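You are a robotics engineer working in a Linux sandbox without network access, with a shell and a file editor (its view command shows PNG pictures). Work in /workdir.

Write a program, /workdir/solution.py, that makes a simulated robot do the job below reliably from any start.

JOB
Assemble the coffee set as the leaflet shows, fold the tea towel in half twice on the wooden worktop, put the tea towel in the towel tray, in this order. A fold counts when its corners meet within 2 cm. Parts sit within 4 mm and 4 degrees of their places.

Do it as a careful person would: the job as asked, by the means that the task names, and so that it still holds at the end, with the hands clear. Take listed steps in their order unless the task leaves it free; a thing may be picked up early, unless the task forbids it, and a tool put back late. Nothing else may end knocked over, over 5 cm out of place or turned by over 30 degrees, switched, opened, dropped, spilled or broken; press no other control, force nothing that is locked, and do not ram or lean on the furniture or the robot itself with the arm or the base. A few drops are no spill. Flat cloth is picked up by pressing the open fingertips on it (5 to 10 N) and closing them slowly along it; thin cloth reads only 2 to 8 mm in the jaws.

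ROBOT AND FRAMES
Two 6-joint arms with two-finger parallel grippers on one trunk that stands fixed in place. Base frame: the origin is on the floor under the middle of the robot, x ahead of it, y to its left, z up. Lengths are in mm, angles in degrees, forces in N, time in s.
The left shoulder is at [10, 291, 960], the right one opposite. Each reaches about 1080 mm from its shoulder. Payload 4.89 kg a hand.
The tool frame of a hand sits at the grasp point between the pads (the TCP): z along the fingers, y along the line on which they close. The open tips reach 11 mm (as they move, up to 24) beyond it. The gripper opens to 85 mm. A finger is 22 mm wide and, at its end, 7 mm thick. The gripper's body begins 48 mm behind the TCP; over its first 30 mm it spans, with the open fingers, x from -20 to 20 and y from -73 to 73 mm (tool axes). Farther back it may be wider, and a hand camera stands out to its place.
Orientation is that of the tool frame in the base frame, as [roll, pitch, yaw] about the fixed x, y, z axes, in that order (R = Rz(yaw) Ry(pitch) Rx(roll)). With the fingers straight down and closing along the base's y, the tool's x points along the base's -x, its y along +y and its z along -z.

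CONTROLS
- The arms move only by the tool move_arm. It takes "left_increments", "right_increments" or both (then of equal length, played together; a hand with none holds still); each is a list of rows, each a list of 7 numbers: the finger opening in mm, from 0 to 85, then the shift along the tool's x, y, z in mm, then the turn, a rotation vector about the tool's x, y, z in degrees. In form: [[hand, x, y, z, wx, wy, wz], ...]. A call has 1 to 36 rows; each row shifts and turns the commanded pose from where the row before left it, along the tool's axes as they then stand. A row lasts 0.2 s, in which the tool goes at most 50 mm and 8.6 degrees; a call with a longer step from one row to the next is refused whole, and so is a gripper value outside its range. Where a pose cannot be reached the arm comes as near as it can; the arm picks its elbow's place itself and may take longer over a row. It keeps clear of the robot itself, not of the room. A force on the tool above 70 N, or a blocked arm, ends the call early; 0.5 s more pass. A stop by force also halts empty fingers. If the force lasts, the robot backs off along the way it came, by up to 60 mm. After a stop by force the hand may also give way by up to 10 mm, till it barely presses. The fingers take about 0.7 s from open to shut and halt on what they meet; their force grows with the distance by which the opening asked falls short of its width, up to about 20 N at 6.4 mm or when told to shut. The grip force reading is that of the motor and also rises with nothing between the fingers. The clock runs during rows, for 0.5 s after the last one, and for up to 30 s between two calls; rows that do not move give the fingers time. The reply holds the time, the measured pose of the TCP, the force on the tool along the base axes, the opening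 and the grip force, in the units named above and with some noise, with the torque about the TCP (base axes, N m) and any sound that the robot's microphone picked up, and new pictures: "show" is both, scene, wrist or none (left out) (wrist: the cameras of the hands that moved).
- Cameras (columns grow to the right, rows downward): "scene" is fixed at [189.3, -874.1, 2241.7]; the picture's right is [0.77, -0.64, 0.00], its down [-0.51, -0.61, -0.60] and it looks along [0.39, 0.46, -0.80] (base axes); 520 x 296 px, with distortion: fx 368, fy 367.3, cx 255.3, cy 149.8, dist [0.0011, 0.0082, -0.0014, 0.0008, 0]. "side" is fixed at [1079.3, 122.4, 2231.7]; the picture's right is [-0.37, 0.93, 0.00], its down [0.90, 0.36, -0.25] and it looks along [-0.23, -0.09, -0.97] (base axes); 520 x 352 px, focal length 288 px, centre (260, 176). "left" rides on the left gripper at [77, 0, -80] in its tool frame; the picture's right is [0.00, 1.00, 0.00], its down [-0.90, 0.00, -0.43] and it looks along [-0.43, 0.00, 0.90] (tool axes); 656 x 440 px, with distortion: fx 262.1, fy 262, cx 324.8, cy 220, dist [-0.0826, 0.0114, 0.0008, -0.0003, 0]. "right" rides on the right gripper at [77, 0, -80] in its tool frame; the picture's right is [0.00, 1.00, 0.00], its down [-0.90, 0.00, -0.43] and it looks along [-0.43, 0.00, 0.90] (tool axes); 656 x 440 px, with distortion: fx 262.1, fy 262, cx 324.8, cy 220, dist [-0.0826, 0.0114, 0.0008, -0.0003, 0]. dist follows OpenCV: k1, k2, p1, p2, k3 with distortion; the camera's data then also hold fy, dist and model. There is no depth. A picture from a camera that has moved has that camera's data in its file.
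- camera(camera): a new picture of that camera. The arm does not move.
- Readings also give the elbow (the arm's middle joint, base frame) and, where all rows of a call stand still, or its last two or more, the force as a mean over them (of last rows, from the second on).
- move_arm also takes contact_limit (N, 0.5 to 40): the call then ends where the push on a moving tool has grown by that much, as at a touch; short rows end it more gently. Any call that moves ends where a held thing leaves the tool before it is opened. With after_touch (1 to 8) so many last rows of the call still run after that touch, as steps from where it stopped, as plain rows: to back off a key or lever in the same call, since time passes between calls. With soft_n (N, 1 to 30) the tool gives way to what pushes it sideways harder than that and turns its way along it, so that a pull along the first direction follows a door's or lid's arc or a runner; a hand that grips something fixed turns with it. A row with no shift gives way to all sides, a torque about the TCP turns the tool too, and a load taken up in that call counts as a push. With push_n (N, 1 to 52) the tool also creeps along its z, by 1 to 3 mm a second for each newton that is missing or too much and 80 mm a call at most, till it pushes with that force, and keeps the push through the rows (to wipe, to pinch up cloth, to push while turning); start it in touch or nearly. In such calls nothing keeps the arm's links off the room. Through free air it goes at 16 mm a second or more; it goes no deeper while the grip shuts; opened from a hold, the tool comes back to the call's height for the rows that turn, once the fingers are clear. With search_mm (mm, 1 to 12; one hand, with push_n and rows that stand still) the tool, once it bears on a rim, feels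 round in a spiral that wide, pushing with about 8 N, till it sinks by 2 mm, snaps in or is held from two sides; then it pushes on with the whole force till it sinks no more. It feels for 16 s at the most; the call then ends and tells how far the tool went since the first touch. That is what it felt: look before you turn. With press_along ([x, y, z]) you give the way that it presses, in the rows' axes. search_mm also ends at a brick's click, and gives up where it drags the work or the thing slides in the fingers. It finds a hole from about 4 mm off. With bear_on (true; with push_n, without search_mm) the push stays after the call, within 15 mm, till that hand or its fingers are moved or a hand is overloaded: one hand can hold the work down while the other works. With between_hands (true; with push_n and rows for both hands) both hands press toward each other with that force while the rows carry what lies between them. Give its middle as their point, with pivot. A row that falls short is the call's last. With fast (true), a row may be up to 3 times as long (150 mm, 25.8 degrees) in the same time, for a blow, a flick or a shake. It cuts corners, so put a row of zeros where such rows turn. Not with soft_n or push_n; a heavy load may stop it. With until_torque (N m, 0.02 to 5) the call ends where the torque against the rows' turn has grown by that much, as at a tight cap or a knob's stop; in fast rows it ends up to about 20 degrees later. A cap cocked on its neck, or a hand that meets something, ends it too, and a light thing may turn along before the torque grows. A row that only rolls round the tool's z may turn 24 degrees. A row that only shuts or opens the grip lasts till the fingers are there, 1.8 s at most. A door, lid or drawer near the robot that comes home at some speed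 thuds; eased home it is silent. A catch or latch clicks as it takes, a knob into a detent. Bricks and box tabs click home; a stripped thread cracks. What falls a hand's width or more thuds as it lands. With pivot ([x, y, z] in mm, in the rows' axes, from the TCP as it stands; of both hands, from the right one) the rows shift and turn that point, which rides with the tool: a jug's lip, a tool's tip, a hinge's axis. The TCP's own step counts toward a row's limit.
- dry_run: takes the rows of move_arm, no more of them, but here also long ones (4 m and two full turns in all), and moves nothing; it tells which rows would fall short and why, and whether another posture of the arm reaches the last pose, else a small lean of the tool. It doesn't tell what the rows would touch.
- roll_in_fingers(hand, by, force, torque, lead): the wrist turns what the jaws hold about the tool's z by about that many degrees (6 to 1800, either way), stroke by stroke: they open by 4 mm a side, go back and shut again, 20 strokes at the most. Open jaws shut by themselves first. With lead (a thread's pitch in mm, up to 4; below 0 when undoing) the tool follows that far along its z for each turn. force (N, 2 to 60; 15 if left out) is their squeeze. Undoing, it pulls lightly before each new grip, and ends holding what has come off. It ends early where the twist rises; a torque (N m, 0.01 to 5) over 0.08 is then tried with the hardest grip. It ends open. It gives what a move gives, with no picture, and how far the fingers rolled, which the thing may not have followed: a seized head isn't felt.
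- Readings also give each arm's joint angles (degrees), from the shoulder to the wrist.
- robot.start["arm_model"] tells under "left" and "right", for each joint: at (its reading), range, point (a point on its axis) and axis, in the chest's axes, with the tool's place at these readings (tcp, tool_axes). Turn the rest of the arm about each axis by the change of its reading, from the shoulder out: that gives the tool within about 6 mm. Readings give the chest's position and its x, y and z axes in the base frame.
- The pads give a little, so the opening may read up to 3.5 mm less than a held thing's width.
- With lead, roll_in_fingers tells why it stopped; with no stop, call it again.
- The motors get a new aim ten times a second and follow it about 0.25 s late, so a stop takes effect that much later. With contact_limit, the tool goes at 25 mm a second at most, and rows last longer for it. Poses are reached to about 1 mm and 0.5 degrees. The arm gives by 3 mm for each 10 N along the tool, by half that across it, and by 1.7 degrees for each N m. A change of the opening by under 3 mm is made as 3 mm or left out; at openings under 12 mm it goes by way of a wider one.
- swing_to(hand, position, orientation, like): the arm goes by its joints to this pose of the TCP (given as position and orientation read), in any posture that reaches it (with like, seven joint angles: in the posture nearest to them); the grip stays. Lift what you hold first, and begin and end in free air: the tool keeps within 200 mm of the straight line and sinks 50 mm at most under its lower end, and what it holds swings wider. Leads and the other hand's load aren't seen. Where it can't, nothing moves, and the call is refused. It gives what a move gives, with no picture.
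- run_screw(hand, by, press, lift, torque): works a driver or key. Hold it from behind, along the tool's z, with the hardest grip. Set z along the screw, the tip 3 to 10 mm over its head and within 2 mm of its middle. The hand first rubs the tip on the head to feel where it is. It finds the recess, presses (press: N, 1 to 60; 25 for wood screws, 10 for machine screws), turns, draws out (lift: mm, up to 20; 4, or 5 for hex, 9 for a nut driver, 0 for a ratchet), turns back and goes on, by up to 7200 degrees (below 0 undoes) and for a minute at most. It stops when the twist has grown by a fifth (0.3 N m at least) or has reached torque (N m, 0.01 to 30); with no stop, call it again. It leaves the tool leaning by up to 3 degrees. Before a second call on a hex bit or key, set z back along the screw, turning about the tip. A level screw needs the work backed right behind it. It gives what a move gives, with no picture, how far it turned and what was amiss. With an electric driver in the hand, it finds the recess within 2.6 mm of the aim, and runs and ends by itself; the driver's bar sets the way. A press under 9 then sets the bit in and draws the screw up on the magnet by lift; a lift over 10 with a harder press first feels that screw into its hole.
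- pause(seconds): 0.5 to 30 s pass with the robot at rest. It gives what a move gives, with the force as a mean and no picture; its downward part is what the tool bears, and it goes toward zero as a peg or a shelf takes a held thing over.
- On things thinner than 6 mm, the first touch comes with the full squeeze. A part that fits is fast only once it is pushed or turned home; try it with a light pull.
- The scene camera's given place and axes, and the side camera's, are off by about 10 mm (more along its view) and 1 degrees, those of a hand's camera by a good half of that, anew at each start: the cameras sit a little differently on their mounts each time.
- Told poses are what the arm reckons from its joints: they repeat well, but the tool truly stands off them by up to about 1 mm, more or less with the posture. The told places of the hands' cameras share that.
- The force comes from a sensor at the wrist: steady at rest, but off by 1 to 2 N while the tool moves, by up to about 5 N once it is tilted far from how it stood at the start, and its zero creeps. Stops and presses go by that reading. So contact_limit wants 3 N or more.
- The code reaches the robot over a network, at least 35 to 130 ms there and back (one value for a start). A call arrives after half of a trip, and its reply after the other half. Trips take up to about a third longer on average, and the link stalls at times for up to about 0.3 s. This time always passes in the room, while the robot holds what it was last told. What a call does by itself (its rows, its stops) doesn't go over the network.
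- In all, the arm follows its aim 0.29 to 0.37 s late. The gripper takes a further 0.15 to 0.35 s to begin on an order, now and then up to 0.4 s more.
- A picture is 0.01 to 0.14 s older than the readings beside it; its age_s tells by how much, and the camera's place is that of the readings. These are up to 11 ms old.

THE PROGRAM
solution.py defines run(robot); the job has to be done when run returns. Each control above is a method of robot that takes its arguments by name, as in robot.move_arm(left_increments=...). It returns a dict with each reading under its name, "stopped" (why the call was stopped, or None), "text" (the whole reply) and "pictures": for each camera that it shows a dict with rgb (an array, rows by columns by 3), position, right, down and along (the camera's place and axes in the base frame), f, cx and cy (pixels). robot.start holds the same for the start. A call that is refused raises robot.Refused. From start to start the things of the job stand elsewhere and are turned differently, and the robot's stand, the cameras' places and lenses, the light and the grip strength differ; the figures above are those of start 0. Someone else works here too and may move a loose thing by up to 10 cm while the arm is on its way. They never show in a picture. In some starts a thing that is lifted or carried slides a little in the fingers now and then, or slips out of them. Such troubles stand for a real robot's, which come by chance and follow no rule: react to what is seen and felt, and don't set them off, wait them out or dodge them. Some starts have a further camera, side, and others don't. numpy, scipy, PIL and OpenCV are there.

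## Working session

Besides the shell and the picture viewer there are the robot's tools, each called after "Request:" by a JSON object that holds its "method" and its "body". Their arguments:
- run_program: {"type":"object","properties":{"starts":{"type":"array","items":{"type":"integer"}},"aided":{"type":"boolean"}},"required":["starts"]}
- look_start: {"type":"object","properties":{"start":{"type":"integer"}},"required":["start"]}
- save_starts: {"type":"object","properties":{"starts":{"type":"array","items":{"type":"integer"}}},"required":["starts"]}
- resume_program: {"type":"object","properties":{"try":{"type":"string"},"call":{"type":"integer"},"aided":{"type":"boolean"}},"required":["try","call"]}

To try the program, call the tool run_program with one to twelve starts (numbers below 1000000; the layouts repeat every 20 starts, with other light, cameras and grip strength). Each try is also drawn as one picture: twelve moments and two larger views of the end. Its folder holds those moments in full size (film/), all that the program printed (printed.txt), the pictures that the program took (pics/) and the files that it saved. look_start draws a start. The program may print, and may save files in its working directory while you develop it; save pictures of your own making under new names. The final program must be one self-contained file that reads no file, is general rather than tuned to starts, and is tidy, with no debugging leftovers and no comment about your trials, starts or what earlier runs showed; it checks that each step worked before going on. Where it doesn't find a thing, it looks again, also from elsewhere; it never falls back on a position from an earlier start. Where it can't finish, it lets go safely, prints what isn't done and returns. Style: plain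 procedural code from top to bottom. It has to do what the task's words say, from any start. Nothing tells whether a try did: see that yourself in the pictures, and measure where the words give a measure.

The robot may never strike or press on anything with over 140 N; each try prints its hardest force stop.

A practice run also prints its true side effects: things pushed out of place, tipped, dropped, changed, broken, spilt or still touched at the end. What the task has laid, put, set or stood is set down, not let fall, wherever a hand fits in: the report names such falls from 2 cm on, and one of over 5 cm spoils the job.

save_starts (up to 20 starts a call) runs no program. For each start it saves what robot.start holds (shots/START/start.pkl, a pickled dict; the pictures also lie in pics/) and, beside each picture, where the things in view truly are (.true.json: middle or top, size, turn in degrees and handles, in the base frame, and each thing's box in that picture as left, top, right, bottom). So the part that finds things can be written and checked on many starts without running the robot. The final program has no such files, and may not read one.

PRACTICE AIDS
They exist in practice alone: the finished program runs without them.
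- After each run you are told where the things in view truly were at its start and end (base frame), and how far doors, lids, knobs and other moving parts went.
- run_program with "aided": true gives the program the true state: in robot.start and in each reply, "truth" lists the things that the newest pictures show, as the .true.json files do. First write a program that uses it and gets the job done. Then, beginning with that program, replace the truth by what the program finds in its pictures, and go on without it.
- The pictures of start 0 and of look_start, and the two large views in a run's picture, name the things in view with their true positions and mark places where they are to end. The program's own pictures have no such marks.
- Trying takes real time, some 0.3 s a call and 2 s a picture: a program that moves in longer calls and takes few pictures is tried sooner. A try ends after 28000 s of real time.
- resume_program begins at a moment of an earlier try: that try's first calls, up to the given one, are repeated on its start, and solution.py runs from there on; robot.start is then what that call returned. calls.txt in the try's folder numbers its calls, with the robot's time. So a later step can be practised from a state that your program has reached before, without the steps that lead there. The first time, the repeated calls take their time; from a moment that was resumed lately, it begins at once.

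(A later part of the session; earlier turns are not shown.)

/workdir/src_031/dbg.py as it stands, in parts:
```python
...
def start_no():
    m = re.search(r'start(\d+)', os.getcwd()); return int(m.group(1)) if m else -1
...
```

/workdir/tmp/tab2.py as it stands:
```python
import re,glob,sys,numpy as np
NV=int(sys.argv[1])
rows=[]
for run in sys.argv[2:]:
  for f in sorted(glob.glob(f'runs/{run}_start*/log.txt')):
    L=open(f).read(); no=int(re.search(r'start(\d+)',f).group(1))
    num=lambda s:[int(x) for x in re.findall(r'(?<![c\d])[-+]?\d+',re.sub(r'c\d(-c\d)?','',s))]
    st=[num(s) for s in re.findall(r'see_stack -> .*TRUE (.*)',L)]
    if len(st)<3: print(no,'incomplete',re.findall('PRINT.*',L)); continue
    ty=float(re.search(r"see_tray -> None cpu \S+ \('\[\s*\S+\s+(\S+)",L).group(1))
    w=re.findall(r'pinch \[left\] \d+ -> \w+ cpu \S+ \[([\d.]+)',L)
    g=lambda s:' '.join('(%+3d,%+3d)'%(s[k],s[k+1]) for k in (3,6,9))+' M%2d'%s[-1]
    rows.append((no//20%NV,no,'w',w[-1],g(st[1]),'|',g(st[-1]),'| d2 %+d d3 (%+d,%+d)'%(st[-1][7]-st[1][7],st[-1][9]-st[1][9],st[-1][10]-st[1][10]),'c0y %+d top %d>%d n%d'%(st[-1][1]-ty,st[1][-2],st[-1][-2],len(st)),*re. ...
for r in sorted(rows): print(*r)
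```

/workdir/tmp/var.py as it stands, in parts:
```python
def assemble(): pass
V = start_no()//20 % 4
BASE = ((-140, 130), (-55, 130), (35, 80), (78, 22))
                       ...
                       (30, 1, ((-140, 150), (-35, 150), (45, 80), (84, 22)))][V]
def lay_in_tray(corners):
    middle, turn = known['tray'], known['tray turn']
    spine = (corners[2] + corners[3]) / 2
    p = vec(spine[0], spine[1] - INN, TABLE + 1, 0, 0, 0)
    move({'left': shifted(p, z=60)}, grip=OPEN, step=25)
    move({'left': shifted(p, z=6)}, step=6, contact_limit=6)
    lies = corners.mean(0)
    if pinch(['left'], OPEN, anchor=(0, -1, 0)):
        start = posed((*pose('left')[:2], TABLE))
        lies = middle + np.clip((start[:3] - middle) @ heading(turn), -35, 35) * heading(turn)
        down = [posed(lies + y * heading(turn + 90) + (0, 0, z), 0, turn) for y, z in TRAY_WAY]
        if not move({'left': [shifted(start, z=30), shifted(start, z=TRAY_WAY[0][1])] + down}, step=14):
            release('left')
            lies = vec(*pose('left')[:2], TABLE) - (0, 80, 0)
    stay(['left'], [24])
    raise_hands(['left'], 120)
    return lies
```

Request:
{"method": "run_program", "body": {"starts": [160,162,166,180,182,186,200,202,206,220,222,226], "aided": true}}

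```text
start 160: the program ran to its end; ended at 168 s after 56 calls; force stops 0; side effects: none; picture: runs/048_start160/film.png
truly, at the start (base frame, mm): serving board middle [790.0, -372.0, 916.0], turned -84.0 degrees; tasting glass middle [705.0, -215.0, 945.0], turned 51.0 degrees; filter saucer middle [912.0, -424.0, 919.0], turned -157.0 degrees; filter chamber middle [664.0, -522.0, 936.0], turned 176.0 degrees; filter press middle [765.0, -549.0, 930.0], turned -149.0 degrees; filter lid middle [666.0, -414.0, 923.0], turned 2.0 degrees; milk pot middle [814.0, -162.0, 932.0], turned -63.0 degrees; tea towel middle [883.0, 91.0, 911.0], its own corners [[720.0, -110.0, 911.0], [1021.0, -120.0, 911.0], [1039.0, 283.0, 911.0], [738.0, 292.0, 911.0]], 100% lying open; wooden worktop top [890.0, -9.0, 910.0], turned -90.0 degrees; towel tray top [823.0, 460.0, 914.0], turned -91.0 degrees
truly, at the end (base frame, mm): serving board middle [790.0, -372.0, 916.0], turned -84.0 degrees; tasting glass middle [705.0, -215.0, 945.0], turned 51.0 degrees; filter saucer middle [912.0, -424.0, 919.0], turned -157.0 degrees; filter chamber middle [664.0, -522.0, 936.0], turned 176.0 degrees; filter press middle [765.0, -549.0, 930.0], turned -149.0 degrees; filter lid middle [666.0, -414.0, 923.0], turned 2.0 degrees; milk pot middle [814.0, -162.0, 932.0], turned -63.0 degrees; tea towel middle [795.0, 453.0, 919.0], its own corners [[723.0, 353.0, 915.0], [728.0, 356.0, 926.0], [730.0, 351.0, 927.0], [733.0, 357.0, 929.0]], 26% lying open; wooden worktop top [890.0, -9.0, 910.0], turned -90.0 degrees; towel tray top [823.0, 460.0, 914.0], turned -91.0 degrees
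truly, parts that move: top sink unit drawer slides from 0 (shut) to 475 (open) mm: 0 at the start, 0 to 0 on the way, 0 at the end; second sink unit drawer slides from 0 (shut) to 475 (open) mm: 0 at the start, 0 to 0 on the way, 0 at the end; third sink unit drawer slides from 0 (shut) to 475 (open) mm: 0 at the start, 0 to 0 on the way, 0 at the end; tap spout turns from 0 (shut) to 60 (open) degrees: 0 at the start, 0 to 0 on the way, 0 at the end

start 162: the program ran to its end; ended at 166 s after 54 calls; force stops 0; side effects: none; picture: runs/048_start162/film.png
truly, at the start (base frame, mm): serving board middle [737.0, -395.0, 916.0], turned -85.0 degrees; tasting glass middle [905.0, -456.0, 945.0], turned 89.0 degrees; filter saucer middle [837.0, -570.0, 919.0], turned -160.0 degrees; filter chamber middle [891.0, -311.0, 936.0], turned -90.0 degrees; filter press middle [638.0, -535.0, 930.0], turned -180.0 degrees; filter lid middle [624.0, -246.0, 923.0], turned 11.0 degrees; milk pot middle [862.0, -215.0, 932.0], turned -155.0 degrees; tea towel middle [817.0, 44.0, 911.0], its own corners [[659.0, -161.0, 911.0], [961.0, -163.0, 911.0], [968.0, 240.0, 911.0], [667.0, 241.0, 911.0]], 100% lying open; wooden worktop top [890.0, -59.0, 910.0], turned -90.0 degrees; towel tray top [803.0, 401.0, 914.0], turned -89.0 degrees
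truly, at the end (base frame, mm): serving board middle [737.0, -395.0, 916.0], turned -85.0 degrees; tasting glass middle [905.0, -456.0, 945.0], turned 89.0 degrees; filter saucer middle [837.0, -570.0, 919.0], turned -160.0 degrees; filter chamber middle [891.0, -311.0, 936.0], turned -90.0 degrees; filter press middle [638.0, -535.0, 930.0], turned -180.0 degrees; filter lid middle [624.0, -246.0, 923.0], turned 11.0 degrees; milk pot middle [862.0, -215.0, 932.0], turned -155.0 degrees; tea towel middle [788.0, 393.0, 919.0], its own corners [[726.0, 289.0, 915.0], [728.0, 294.0, 926.0], [724.0, 289.0, 928.0], [729.0, 296.0, 931.0]], 26% lying open; wooden worktop top [890.0, -59.0, 910.0], turned -90.0 degrees; towel tray top [803.0, 401.0, 914.0], turned -89.0 degrees; towel tray middle [803.0, 401.0, 925.0], turned -89.0 degrees
truly, parts that move: top sink unit drawer slides from 0 (shut) to 475 (open) mm: 0 at the start, 0 to 0 on the way, 0 at the end; tap spout turns from 0 (shut) to 60 (open) degrees: 0 at the start, 0 to 0 on the way, 0 at the end; second sink unit drawer slides from 0 (shut) to 475 (open) mm: 0 at the start, 0 to 0 on the way, 0 at the end; third sink unit drawer slides from 0 (shut) to 475 (open) mm: 0 at the start, 0 to 0 on the way, 0 at the end

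start 166: the program ran to its end; ended at 165 s after 54 calls; force stops 0; side effects: none; picture: runs/048_start166/film.png
truly, at the start (base frame, mm): serving board middle [795.0, -364.0, 916.0], turned -99.0 degrees; tasting glass middle [906.0, -289.0, 945.0], turned -164.0 degrees; filter saucer middle [816.0, -512.0, 919.0], turned 9.0 degrees; filter chamber middle [808.0, -159.0, 936.0], turned 131.0 degrees; filter press middle [692.0, -501.0, 931.0], turned 27.0 degrees; filter lid middle [898.0, -374.0, 923.0], turned -174.0 degrees; milk pot middle [658.0, -427.0, 932.0], turned -5.0 degrees; tea towel middle [870.0, 101.0, 911.0], its own corners [[712.0, -104.0, 911.0], [1013.0, -107.0, 911.0], [1022.0, 296.0, 911.0], [721.0, 298.0, 911.0]], 100% lying open; wooden worktop top [890.0, -9.0, 910.0], turned -90.0 degrees; towel tray top [762.0, 459.0, 914.0], turned -91.0 degrees
truly, at the end (base frame, mm): serving board middle [795.0, -364.0, 916.0], turned -99.0 degrees; tasting glass middle [906.0, -289.0, 945.0], turned -164.0 degrees; filter saucer middle [816.0, -512.0, 919.0], turned 9.0 degrees; filter chamber middle [808.0, -159.0, 936.0], turned 131.0 degrees; filter press middle [692.0, -501.0, 931.0], turned 27.0 degrees; filter lid middle [898.0, -374.0, 923.0], turned -174.0 degrees; milk pot middle [658.0, -427.0, 932.0], turned -5.0 degrees; tea towel middle [724.0, 455.0, 919.0], its own corners [[644.0, 373.0, 915.0], [655.0, 378.0, 925.0], [648.0, 350.0, 915.0], [651.0, 357.0, 927.0]], 27% lying open; wooden worktop top [890.0, -9.0, 910.0], turned -90.0 degrees; towel tray top [762.0, 459.0, 914.0], turned -91.0 degrees; towel tray middle [762.0, 459.0, 925.0], turned -91.0 degrees
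truly, parts that move: top sink unit drawer slides from 0 (shut) to 475 (open) mm: 0 at the start, 0 to 0 on the way, 0 at the end; second sink unit drawer slides from 0 (shut) to 475 (open) mm: 0 at the start, 0 to 0 on the way, 0 at the end; third sink unit drawer slides from 0 (shut) to 475 (open) mm: 0 at the start, 0 to 0 on the way, 0 at the end

start 180: the program ran to its end; ended at 169 s after 54 calls; force stops 0; side effects: none; picture: runs/048_start180/film.png
truly, at the start (base frame, mm): serving board middle [790.0, -372.0, 916.0], turned -84.0 degrees; tasting glass middle [705.0, -215.0, 945.0], turned 51.0 degrees; filter saucer middle [912.0, -424.0, 919.0], turned -157.0 degrees; filter chamber middle [664.0, -522.0, 936.0], turned 176.0 degrees; filter press middle [765.0, -549.0, 930.0], turned -149.0 degrees; filter lid middle [666.0, -414.0, 923.0], turned 2.0 degrees; milk pot middle [814.0, -162.0, 932.0], turned -63.0 degrees; tea towel middle [883.0, 91.0, 911.0], its own corners [[720.0, -110.0, 911.0], [1021.0, -120.0, 911.0], [1039.0, 283.0, 911.0], [738.0, 292.0, 911.0]], 100% lying open; wooden worktop top [890.0, -9.0, 910.0], turned -90.0 degrees; towel tray top [823.0, 460.0, 914.0], turned -91.0 degrees
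truly, at the end (base frame, mm): serving board middle [790.0, -372.0, 916.0], turned -84.0 degrees; tasting glass middle [705.0, -215.0, 945.0], turned 51.0 degrees; filter saucer middle [912.0, -424.0, 919.0], turned -157.0 degrees; filter chamber middle [664.0, -522.0, 936.0], turned 176.0 degrees; filter press middle [765.0, -549.0, 930.0], turned -149.0 degrees; filter lid middle [666.0, -414.0, 923.0], turned 2.0 degrees; milk pot middle [814.0, -162.0, 932.0], turned -63.0 degrees; tea towel middle [792.0, 478.0, 919.0], its own corners [[723.0, 371.0, 915.0], [735.0, 373.0, 927.0], [748.0, 365.0, 921.0], [744.0, 379.0, 924.0]], 28% lying open; wooden worktop top [890.0, -9.0, 910.0], turned -90.0 degrees; towel tray top [823.0, 460.0, 914.0], turned -91.0 degrees
truly, parts that move: top sink unit drawer slides from 0 (shut) to 475 (open) mm: 0 at the start, 0 to 0 on the way, 0 at the end; second sink unit drawer slides from 0 (shut) to 475 (open) mm: 0 at the start, 0 to 0 on the way, 0 at the end; third sink unit drawer slides from 0 (shut) to 475 (open) mm: 0 at the start, 0 to 0 on the way, 0 at the end; tap lever turns from 0 (shut) to 40 (open) degrees: 0 at the start, 0 to 0 on the way, 0 at the end; tap spout turns from 0 (shut) to 60 (open) degrees: 0 at the start, 0 to 0 on the way, 0 at the end

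start 182: the program ran to its end; ended at 171 s after 56 calls; force stops 0; side effects: none; picture: runs/048_start182/film.png
truly, at the start (base frame, mm): serving board middle [737.0, -395.0, 916.0], turned -85.0 degrees; tasting glass middle [905.0, -456.0, 945.0], turned 89.0 degrees; filter saucer middle [837.0, -570.0, 919.0], turned -160.0 degrees; filter chamber middle [891.0, -311.0, 936.0], turned -90.0 degrees; filter press middle [638.0, -535.0, 930.0], turned -180.0 degrees; filter lid middle [624.0, -246.0, 923.0], turned 11.0 degrees; milk pot middle [862.0, -215.0, 932.0], turned -155.0 degrees; tea towel middle [817.0, 44.0, 911.0], its own corners [[659.0, -161.0, 911.0], [961.0, -163.0, 911.0], [968.0, 240.0, 911.0], [667.0, 241.0, 911.0]], 100% lying open; wooden worktop top [890.0, -59.0, 910.0], turned -90.0 degrees; towel tray top [803.0, 401.0, 914.0], turned -89.0 degrees
truly, at the end (base frame, mm): serving board middle [737.0, -395.0, 916.0], turned -85.0 degrees; tasting glass middle [905.0, -456.0, 945.0], turned 89.0 degrees; filter saucer middle [837.0, -570.0, 919.0], turned -160.0 degrees; filter chamber middle [891.0, -311.0, 936.0], turned -90.0 degrees; filter press middle [638.0, -535.0, 930.0], turned -180.0 degrees; filter lid middle [624.0, -246.0, 923.0], turned 11.0 degrees; milk pot middle [862.0, -215.0, 932.0], turned -155.0 degrees; tea towel middle [779.0, 419.0, 920.0], its own corners [[729.0, 317.0, 915.0], [730.0, 326.0, 922.0], [720.0, 299.0, 915.0], [715.0, 311.0, 924.0]], 28% lying open; wooden worktop top [890.0, -59.0, 910.0], turned -90.0 degrees; towel tray top [803.0, 401.0, 914.0], turned -89.0 degrees; towel tray middle [803.0, 401.0, 925.0], turned -89.0 degrees
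truly, parts that move: top sink unit drawer slides from 0 (shut) to 475 (open) mm: 0 at the start, 0 to 0 on the way, 0 at the end; tap spout turns from 0 (shut) to 60 (open) degrees: 0 at the start, 0 to 0 on the way, 0 at the end; second sink unit drawer slides from 0 (shut) to 475 (open) mm: 0 at the start, 0 to 0 on the way, 0 at the end; third sink unit drawer slides from 0 (shut) to 475 (open) mm: 0 at the start, 0 to 0 on the way, 0 at the end

start 186: the program ran to its end; ended at 167 s after 55 calls; force stops 0; side effects: none; picture: runs/048_start186/film.png
truly, at the start (base frame, mm): serving board middle [795.0, -364.0, 916.0], turned -99.0 degrees; tasting glass middle [906.0, -289.0, 945.0], turned -164.0 degrees; filter saucer middle [816.0, -512.0, 919.0], turned 9.0 degrees; filter chamber middle [808.0, -159.0, 936.0], turned 131.0 degrees; filter press middle [692.0, -501.0, 931.0], turned 27.0 degrees; filter lid middle [898.0, -374.0, 923.0], turned -174.0 degrees; milk pot middle [658.0, -427.0, 932.0], turned -5.0 degrees; tea towel middle [870.0, 101.0, 911.0], its own corners [[712.0, -104.0, 911.0], [1013.0, -107.0, 911.0], [1022.0, 296.0, 911.0], [721.0, 298.0, 911.0]], 100% lying open; wooden worktop top [890.0, -9.0, 910.0], turned -90.0 degrees; towel tray top [762.0, 459.0, 914.0], turned -91.0 degrees
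truly, at the end (base frame, mm): serving board middle [795.0, -364.0, 916.0], turned -99.0 degrees; tasting glass middle [906.0, -289.0, 945.0], turned -164.0 degrees; filter saucer middle [816.0, -512.0, 919.0], turned 9.0 degrees; filter chamber middle [808.0, -159.0, 936.0], turned 131.0 degrees; filter press middle [692.0, -501.0, 931.0], turned 27.0 degrees; filter lid middle [898.0, -374.0, 923.0], turned -174.0 degrees; milk pot middle [658.0, -427.0, 932.0], turned -5.0 degrees; tea towel middle [740.0, 474.0, 919.0], its own corners [[681.0, 376.0, 915.0], [681.0, 386.0, 920.0], [669.0, 362.0, 915.0], [667.0, 374.0, 924.0]], 28% lying open; wooden worktop top [890.0, -9.0, 910.0], turned -90.0 degrees; towel tray top [762.0, 459.0, 914.0], turned -91.0 degrees; towel tray middle [762.0, 459.0, 925.0], turned -91.0 degrees
truly, parts that move: top sink unit drawer slides from 0 (shut) to 475 (open) mm: 0 at the start, 0 to 0 on the way, 0 at the end; second sink unit drawer slides from 0 (shut) to 475 (open) mm: 0 at the start, 0 to 0 on the way, 0 at the end; third sink unit drawer slides from 0 (shut) to 475 (open) mm: 0 at the start, 0 to 0 on the way, 0 at the end

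start 200: the program ran to its end; ended at 168 s after 55 calls; force stops 0; side effects: none; picture: runs/048_start200/film.png
truly, at the start (base frame, mm): serving board middle [790.0, -372.0, 916.0], turned -84.0 degrees; tasting glass middle [705.0, -215.0, 945.0], turned 51.0 degrees; filter saucer middle [912.0, -424.0, 919.0], turned -157.0 degrees; filter chamber middle [664.0, -522.0, 936.0], turned 176.0 degrees; filter press middle [765.0, -549.0, 930.0], turned -149.0 degrees; filter lid middle [666.0, -414.0, 923.0], turned 2.0 degrees; milk pot middle [814.0, -162.0, 932.0], turned -63.0 degrees; tea towel middle [883.0, 91.0, 911.0], its own corners [[720.0, -110.0, 911.0], [1021.0, -120.0, 911.0], [1039.0, 283.0, 911.0], [738.0, 292.0, 911.0]], 100% lying open; wooden worktop top [890.0, -9.0, 910.0], turned -90.0 degrees; towel tray top [823.0, 460.0, 914.0], turned -91.0 degrees
truly, at the end (base frame, mm): serving board middle [790.0, -372.0, 916.0], turned -84.0 degrees; tasting glass middle [705.0, -215.0, 945.0], turned 51.0 degrees; filter saucer middle [912.0, -424.0, 919.0], turned -157.0 degrees; filter chamber middle [664.0, -522.0, 936.0], turned 176.0 degrees; filter press middle [765.0, -549.0, 930.0], turned -149.0 degrees; filter lid middle [666.0, -414.0, 923.0], turned 2.0 degrees; milk pot middle [814.0, -162.0, 932.0], turned -63.0 degrees; tea towel middle [791.0, 452.0, 919.0], its own corners [[724.0, 351.0, 915.0], [723.0, 357.0, 925.0], [715.0, 353.0, 924.0], [717.0, 360.0, 931.0]], 27% lying open; wooden worktop top [890.0, -9.0, 910.0], turned -90.0 degrees; towel tray top [823.0, 460.0, 914.0], turned -91.0 degrees
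truly, parts that move: top sink unit drawer slides from 0 (shut) to 475 (open) mm: 0 at the start, 0 to 0 on the way, 0 at the end; second sink unit drawer slides from 0 (shut) to 475 (open) mm: 0 at the start, 0 to 0 on the way, 0 at the end; third sink unit drawer slides from 0 (shut) to 475 (open) mm: 0 at the start, 0 to 0 on the way, 0 at the end; tap lever turns from 0 (shut) to 40 (open) degrees: 0 at the start, 0 to 0 on the way, 0 at the end; tap spout turns from 0 (shut) to 60 (open) degrees: 0 at the start, 0 to 0 on the way, 0 at the end

start 202: the program ran to its end; ended at 166 s after 54 calls; force stops 0; side effects: none; picture: runs/048_start202/film.png
truly, at the start (base frame, mm): serving board middle [737.0, -395.0, 916.0], turned -85.0 degrees; tasting glass middle [905.0, -456.0, 945.0], turned 89.0 degrees; filter saucer middle [837.0, -570.0, 919.0], turned -160.0 degrees; filter chamber middle [891.0, -311.0, 936.0], turned -90.0 degrees; filter press middle [638.0, -535.0, 930.0], turned -180.0 degrees; filter lid middle [624.0, -246.0, 923.0], turned 11.0 degrees; milk pot middle [862.0, -215.0, 932.0], turned -155.0 degrees; tea towel middle [817.0, 44.0, 911.0], its own corners [[659.0, -161.0, 911.0], [961.0, -163.0, 911.0], [968.0, 240.0, 911.0], [667.0, 241.0, 911.0]], 100% lying open; wooden worktop top [890.0, -59.0, 910.0], turned -90.0 degrees; towel tray top [803.0, 401.0, 914.0], turned -89.0 degrees
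truly, at the end (base frame, mm): serving board middle [737.0, -395.0, 916.0], turned -85.0 degrees; tasting glass middle [905.0, -456.0, 945.0], turned 89.0 degrees; filter saucer middle [837.0, -570.0, 919.0], turned -160.0 degrees; filter chamber middle [891.0, -311.0, 936.0], turned -90.0 degrees; filter press middle [638.0, -535.0, 930.0], turned -180.0 degrees; filter lid middle [624.0, -246.0, 923.0], turned 11.0 degrees; milk pot middle [862.0, -215.0, 932.0], turned -155.0 degrees; tea towel middle [784.0, 395.0, 919.0], its own corners [[721.0, 292.0, 915.0], [719.0, 298.0, 923.0], [717.0, 287.0, 924.0], [718.0, 298.0, 931.0]], 27% lying open; wooden worktop top [890.0, -59.0, 910.0], turned -90.0 degrees; towel tray top [803.0, 401.0, 914.0], turned -89.0 degrees; towel tray middle [803.0, 401.0, 925.0], turned -89.0 degrees
truly, parts that move: top sink unit drawer slides from 0 (shut) to 475 (open) mm: 0 at the start, 0 to 0 on the way, 0 at the end; tap spout turns from 0 (shut) to 60 (open) degrees: 0 at the start, 0 to 0 on the way, 0 at the end; second sink unit drawer slides from 0 (shut) to 475 (open) mm: 0 at the start, 0 to 0 on the way, 0 at the end; third sink unit drawer slides from 0 (shut) to 475 (open) mm: 0 at the start, 0 to 0 on the way, 0 at the end

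start 206: the program ran to its end; ended at 170 s after 55 calls; force stops 0; side effects: none; picture: runs/048_start206/film.png
truly, at the start (base frame, mm): serving board middle [795.0, -364.0, 916.0], turned -99.0 degrees; tasting glass middle [906.0, -289.0, 945.0], turned -164.0 degrees; filter saucer middle [816.0, -512.0, 919.0], turned 9.0 degrees; filter chamber middle [808.0, -159.0, 936.0], turned 131.0 degrees; filter press middle [692.0, -501.0, 931.0], turned 27.0 degrees; filter lid middle [898.0, -374.0, 923.0], turned -174.0 degrees; milk pot middle [658.0, -427.0, 932.0], turned -5.0 degrees; tea towel middle [870.0, 101.0, 911.0], its own corners [[712.0, -104.0, 911.0], [1013.0, -107.0, 911.0], [1022.0, 296.0, 911.0], [721.0, 298.0, 911.0]], 100% lying open; wooden worktop top [890.0, -9.0, 910.0], turned -90.0 degrees; towel tray top [762.0, 459.0, 914.0], turned -91.0 degrees
truly, at the end (base frame, mm): serving board middle [795.0, -364.0, 916.0], turned -99.0 degrees; tasting glass middle [906.0, -289.0, 945.0], turned -164.0 degrees; filter saucer middle [816.0, -512.0, 919.0], turned 9.0 degrees; filter chamber middle [808.0, -159.0, 936.0], turned 131.0 degrees; filter press middle [692.0, -501.0, 931.0], turned 27.0 degrees; filter lid middle [898.0, -374.0, 923.0], turned -174.0 degrees; milk pot middle [658.0, -427.0, 932.0], turned -5.0 degrees; tea towel middle [733.0, 454.0, 918.0], its own corners [[666.0, 356.0, 915.0], [668.0, 359.0, 925.0], [663.0, 348.0, 926.0], [664.0, 360.0, 933.0]], 27% lying open; wooden worktop top [890.0, -9.0, 910.0], turned -90.0 degrees; towel tray top [762.0, 459.0, 914.0], turned -91.0 degrees; towel tray middle [762.0, 459.0, 925.0], turned -91.0 degrees
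truly, parts that move: top sink unit drawer slides from 0 (shut) to 475 (open) mm: 0 at the start, 0 to 0 on the way, 0 at the end; second sink unit drawer slides from 0 (shut) to 475 (open) mm: 0 at the start, 0 to 0 on the way, 0 at the end; third sink unit drawer slides from 0 (shut) to 475 (open) mm: 0 at the start, 0 to 0 on the way, 0 at the end

start 220: the program ran to its end; ended at 167 s after 54 calls; force stops 0; side effects: none; picture: runs/048_start220/film.png
truly, at the start (base frame, mm): serving board middle [790.0, -372.0, 916.0], turned -84.0 degrees; tasting glass middle [705.0, -215.0, 945.0], turned 51.0 degrees; filter saucer middle [912.0, -424.0, 919.0], turned -157.0 degrees; filter chamber middle [664.0, -522.0, 936.0], turned 176.0 degrees; filter press middle [765.0, -549.0, 930.0], turned -149.0 degrees; filter lid middle [666.0, -414.0, 923.0], turned 2.0 degrees; milk pot middle [814.0, -162.0, 932.0], turned -63.0 degrees; tea towel middle [883.0, 91.0, 911.0], its own corners [[720.0, -110.0, 911.0], [1021.0, -120.0, 911.0], [1039.0, 283.0, 911.0], [738.0, 292.0, 911.0]], 100% lying open; wooden worktop top [890.0, -9.0, 910.0], turned -90.0 degrees; towel tray top [823.0, 460.0, 914.0], turned -91.0 degrees
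truly, at the end (base frame, mm): serving board middle [790.0, -372.0, 916.0], turned -84.0 degrees; tasting glass middle [705.0, -215.0, 945.0], turned 51.0 degrees; filter saucer middle [912.0, -424.0, 919.0], turned -157.0 degrees; filter chamber middle [664.0, -522.0, 936.0], turned 176.0 degrees; filter press middle [765.0, -549.0, 930.0], turned -149.0 degrees; filter lid middle [666.0, -414.0, 923.0], turned 2.0 degrees; milk pot middle [814.0, -162.0, 932.0], turned -63.0 degrees; tea towel middle [786.0, 460.0, 918.0], its own corners [[714.0, 363.0, 915.0], [713.0, 365.0, 922.0], [708.0, 362.0, 923.0], [711.0, 370.0, 929.0]], 27% lying open; wooden worktop top [890.0, -9.0, 910.0], turned -90.0 degrees; towel tray top [823.0, 460.0, 914.0], turned -91.0 degrees
truly, parts that move: top sink unit drawer slides from 0 (shut) to 475 (open) mm: 0 at the start, 0 to 0 on the way, 0 at the end; second sink unit drawer slides from 0 (shut) to 475 (open) mm: 0 at the start, 0 to 0 on the way, 0 at the end; third sink unit drawer slides from 0 (shut) to 475 (open) mm: 0 at the start, 0 to 0 on the way, 0 at the end; tap lever turns from 0 (shut) to 40 (open) degrees: 0 at the start, 0 to 0 on the way, 0 at the end; tap spout turns from 0 (shut) to 60 (open) degrees: 0 at the start, 0 to 0 on the way, 0 at the end

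start 222: the program ran to its end; ended at 169 s after 54 calls; force stops 0; side effects: none; picture: runs/048_start222/film.png
truly, at the start (base frame, mm): serving board middle [737.0, -395.0, 916.0], turned -85.0 degrees; tasting glass middle [905.0, -456.0, 945.0], turned 89.0 degrees; filter saucer middle [837.0, -570.0, 919.0], turned -160.0 degrees; filter chamber middle [891.0, -311.0, 936.0], turned -90.0 degrees; filter press middle [638.0, -535.0, 930.0], turned -180.0 degrees; filter lid middle [624.0, -246.0, 923.0], turned 11.0 degrees; milk pot middle [862.0, -215.0, 932.0], turned -155.0 degrees; tea towel middle [817.0, 44.0, 911.0], its own corners [[659.0, -161.0, 911.0], [961.0, -163.0, 911.0], [968.0, 240.0, 911.0], [667.0, 241.0, 911.0]], 100% lying open; wooden worktop top [890.0, -59.0, 910.0], turned -90.0 degrees; towel tray top [803.0, 401.0, 914.0], turned -89.0 degrees
truly, at the end (base frame, mm): serving board middle [737.0, -395.0, 916.0], turned -85.0 degrees; tasting glass middle [905.0, -456.0, 945.0], turned 89.0 degrees; filter saucer middle [837.0, -570.0, 919.0], turned -160.0 degrees; filter chamber middle [891.0, -311.0, 936.0], turned -90.0 degrees; filter press middle [638.0, -535.0, 930.0], turned -180.0 degrees; filter lid middle [624.0, -246.0, 923.0], turned 11.0 degrees; milk pot middle [862.0, -215.0, 932.0], turned -155.0 degrees; tea towel middle [782.0, 399.0, 918.0], its own corners [[714.0, 297.0, 915.0], [718.0, 304.0, 926.0], [712.0, 298.0, 924.0], [714.0, 306.0, 933.0]], 27% lying open; wooden worktop top [890.0, -59.0, 910.0], turned -90.0 degrees; towel tray top [803.0, 401.0, 914.0], turned -89.0 degrees; towel tray middle [803.0, 401.0, 925.0], turned -89.0 degrees
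truly, parts that move: top sink unit drawer slides from 0 (shut) to 475 (open) mm: 0 at the start, 0 to 0 on the way, 0 at the end; tap spout turns from 0 (shut) to 60 (open) degrees: 0 at the start, 0 to 0 on the way, 0 at the end; second sink unit drawer slides from 0 (shut) to 475 (open) mm: 0 at the start, 0 to 0 on the way, 0 at the end; third sink unit drawer slides from 0 (shut) to 475 (open) mm: 0 at the start, 0 to 0 on the way, 0 at the end; tap lever turns from 0 (shut) to 40 (open) degrees: 0 at the start, 0 to 0 on the way, 0 at the end

start 226: the program ran to its end; ended at 164 s after 55 calls; force stops 0; side effects: none; picture: runs/048_start226/film.png
truly, at the start (base frame, mm): serving board middle [795.0, -364.0, 916.0], turned -99.0 degrees; tasting glass middle [906.0, -289.0, 945.0], turned -164.0 degrees; filter saucer middle [816.0, -512.0, 919.0], turned 9.0 degrees; filter chamber middle [808.0, -159.0, 936.0], turned 131.0 degrees; filter press middle [692.0, -501.0, 931.0], turned 27.0 degrees; filter lid middle [898.0, -374.0, 923.0], turned -174.0 degrees; milk pot middle [658.0, -427.0, 932.0], turned -5.0 degrees; tea towel middle [870.0, 101.0, 911.0], its own corners [[712.0, -104.0, 911.0], [1013.0, -107.0, 911.0], [1022.0, 296.0, 911.0], [721.0, 298.0, 911.0]], 100% lying open; wooden worktop top [890.0, -9.0, 910.0], turned -90.0 degrees; towel tray top [762.0, 459.0, 914.0], turned -91.0 degrees
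truly, at the end (base frame, mm): serving board middle [795.0, -364.0, 916.0], turned -99.0 degrees; tasting glass middle [906.0, -289.0, 945.0], turned -164.0 degrees; filter saucer middle [816.0, -512.0, 919.0], turned 9.0 degrees; filter chamber middle [808.0, -159.0, 936.0], turned 131.0 degrees; filter press middle [692.0, -501.0, 931.0], turned 27.0 degrees; filter lid middle [898.0, -374.0, 923.0], turned -174.0 degrees; milk pot middle [658.0, -427.0, 932.0], turned -5.0 degrees; tea towel middle [720.0, 456.0, 918.0], its own corners [[642.0, 369.0, 915.0], [648.0, 369.0, 925.0], [641.0, 354.0, 926.0], [644.0, 369.0, 933.0]], 27% lying open; wooden worktop top [890.0, -9.0, 910.0], turned -90.0 degrees; towel tray top [762.0, 459.0, 914.0], turned -91.0 degrees; towel tray middle [762.0, 459.0, 925.0], turned -91.0 degrees
truly, parts that move: top sink unit drawer slides from 0 (shut) to 475 (open) mm: 0 at the start, 0 to 0 on the way, 0 at the end; second sink unit drawer slides from 0 (shut) to 475 (open) mm: 0 at the start, 0 to 0 on the way, 0 at the end; third sink unit drawer slides from 0 (shut) to 475 (open) mm: 0 at the start, 0 to 0 on the way, 0 at the end
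```

```bash
cd /workdir; python3 tmp/tab2.py 4 048
```

```text
0 160 w 5.9 ( +6, +3) ( +5, +0) ( +9, +2) M 9 | ( +5, +3) ( +7, -2) (+10, +4) M11 | d2 -2 d3 (+1,+2) c0y -107 top 22>31 n3
0 162 w 4.3 ( +1, +4) ( -3, +0) ( +1, +5) M 6 | ( +2, +5) ( -2, +0) ( +3, +7) M 9 | d2 +0 d3 (+2,+2) c0y -112 top 22>31 n3
0 166 w 6.7 ( +2, +2) ( -4,-14) ( -1, -8) M17 | (+11, +5) ( +4,-23) ( +7,-16) M29 | d2 -9 d3 (+8,-8) c0y -85 top 19>29 n3
1 180 w 4.0 ( +4, +3) ( +0,-12) ( +4, -7) M16 | (+12, +2) (+25, -6) (+21, +8) M26 | d2 +6 d3 (+17,+15) c0y -88 top 19>29 n3
1 182 w 3.1 ( +2, +4) ( -4,-11) ( +1, -5) M16 | ( +1, +9) ( -9,-18) (-14, -6) M29 | d2 -7 d3 (-15,-1) c0y -84 top 19>37 n3
1 186 w 3.2 ( +4, +2) ( -1,-15) ( +3, -9) M18 | ( +0,+10) (-12,-14) (-14, -2) M27 | d2 +1 d3 (-17,+7) c0y -83 top 20>30 n3
2 200 w 8.0 ( +1, +4) ( -8, +0) ( -2, +1) M10 | ( -1, +6) ( -9, +2) ( -7, +9) M11 | d2 +2 d3 (-5,+8) c0y -108 top 18>26 n3
2 202 w 7.3 ( +0, +4) ( -4, -5) ( -2, -2) M10 | ( -2, +6) ( -4, -5) ( -3, +6) M11 | d2 +0 d3 (-1,+8) c0y -109 top 19>30 n3
2 206 w 4.4 ( +1, +4) ( -4, -6) ( +0, +0) M11 | ( +2, +3) ( -3, -8) ( -2, +4) M12 | d2 -2 d3 (-2,+4) c0y -101 top 19>26 n3
3 220 w 3.1 ( -1, +3) ( -6, -3) ( -1, +2) M 8 | ( -1, +2) ( -6, -1) ( -3, +7) M 9 | d2 +2 d3 (-2,+5) c0y -97 top 20>24 n3
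3 222 w 2.9 ( +5, +4) ( -1, -2) ( +3, +3) M 8 | ( +4, +7) ( -2, +1) ( +0, +9) M 9 | d2 +3 d3 (-3,+6) c0y -106 top 19>24 n3
3 226 w 6.8 ( +1, +4) ( -3, -3) ( +5, -3) M 8 | ( +6, +0) ( -1,-15) ( +2, +0) M17 | d2 -12 d3 (-3,+3) c0y -89 top 21>25 n3
```

```bash
cd /workdir && python3 - <<'EOF'
p='tmp/var.py'; s=open(p).read()
a=s.index('V = start_no'); b=s.index('def lay_in_tray')
s=s[:a]+'''V = start_no()//20 % 3
SIDE_OVER = {'left': 0, 'right': 4}
OPEN, INN, TRAY_WAY = [(46, 9, ((-140, 142), (-40, 142), (30, 80), (64, 22))),
                       (30, 1, ((-140, 147), (-35, 147), (45, 80), (84, 22))),
                       (38, 5, ((-140, 130), (-90, 135), (-45, 155), (-25, 155), (40, 80), (78, 22)))][V]
'''+s[b:]
open(p,'w').write(s)
EOF
./mk.sh src/dbg.py src/dbg2.py tmp/var.py
```

```text
988 main.py
```

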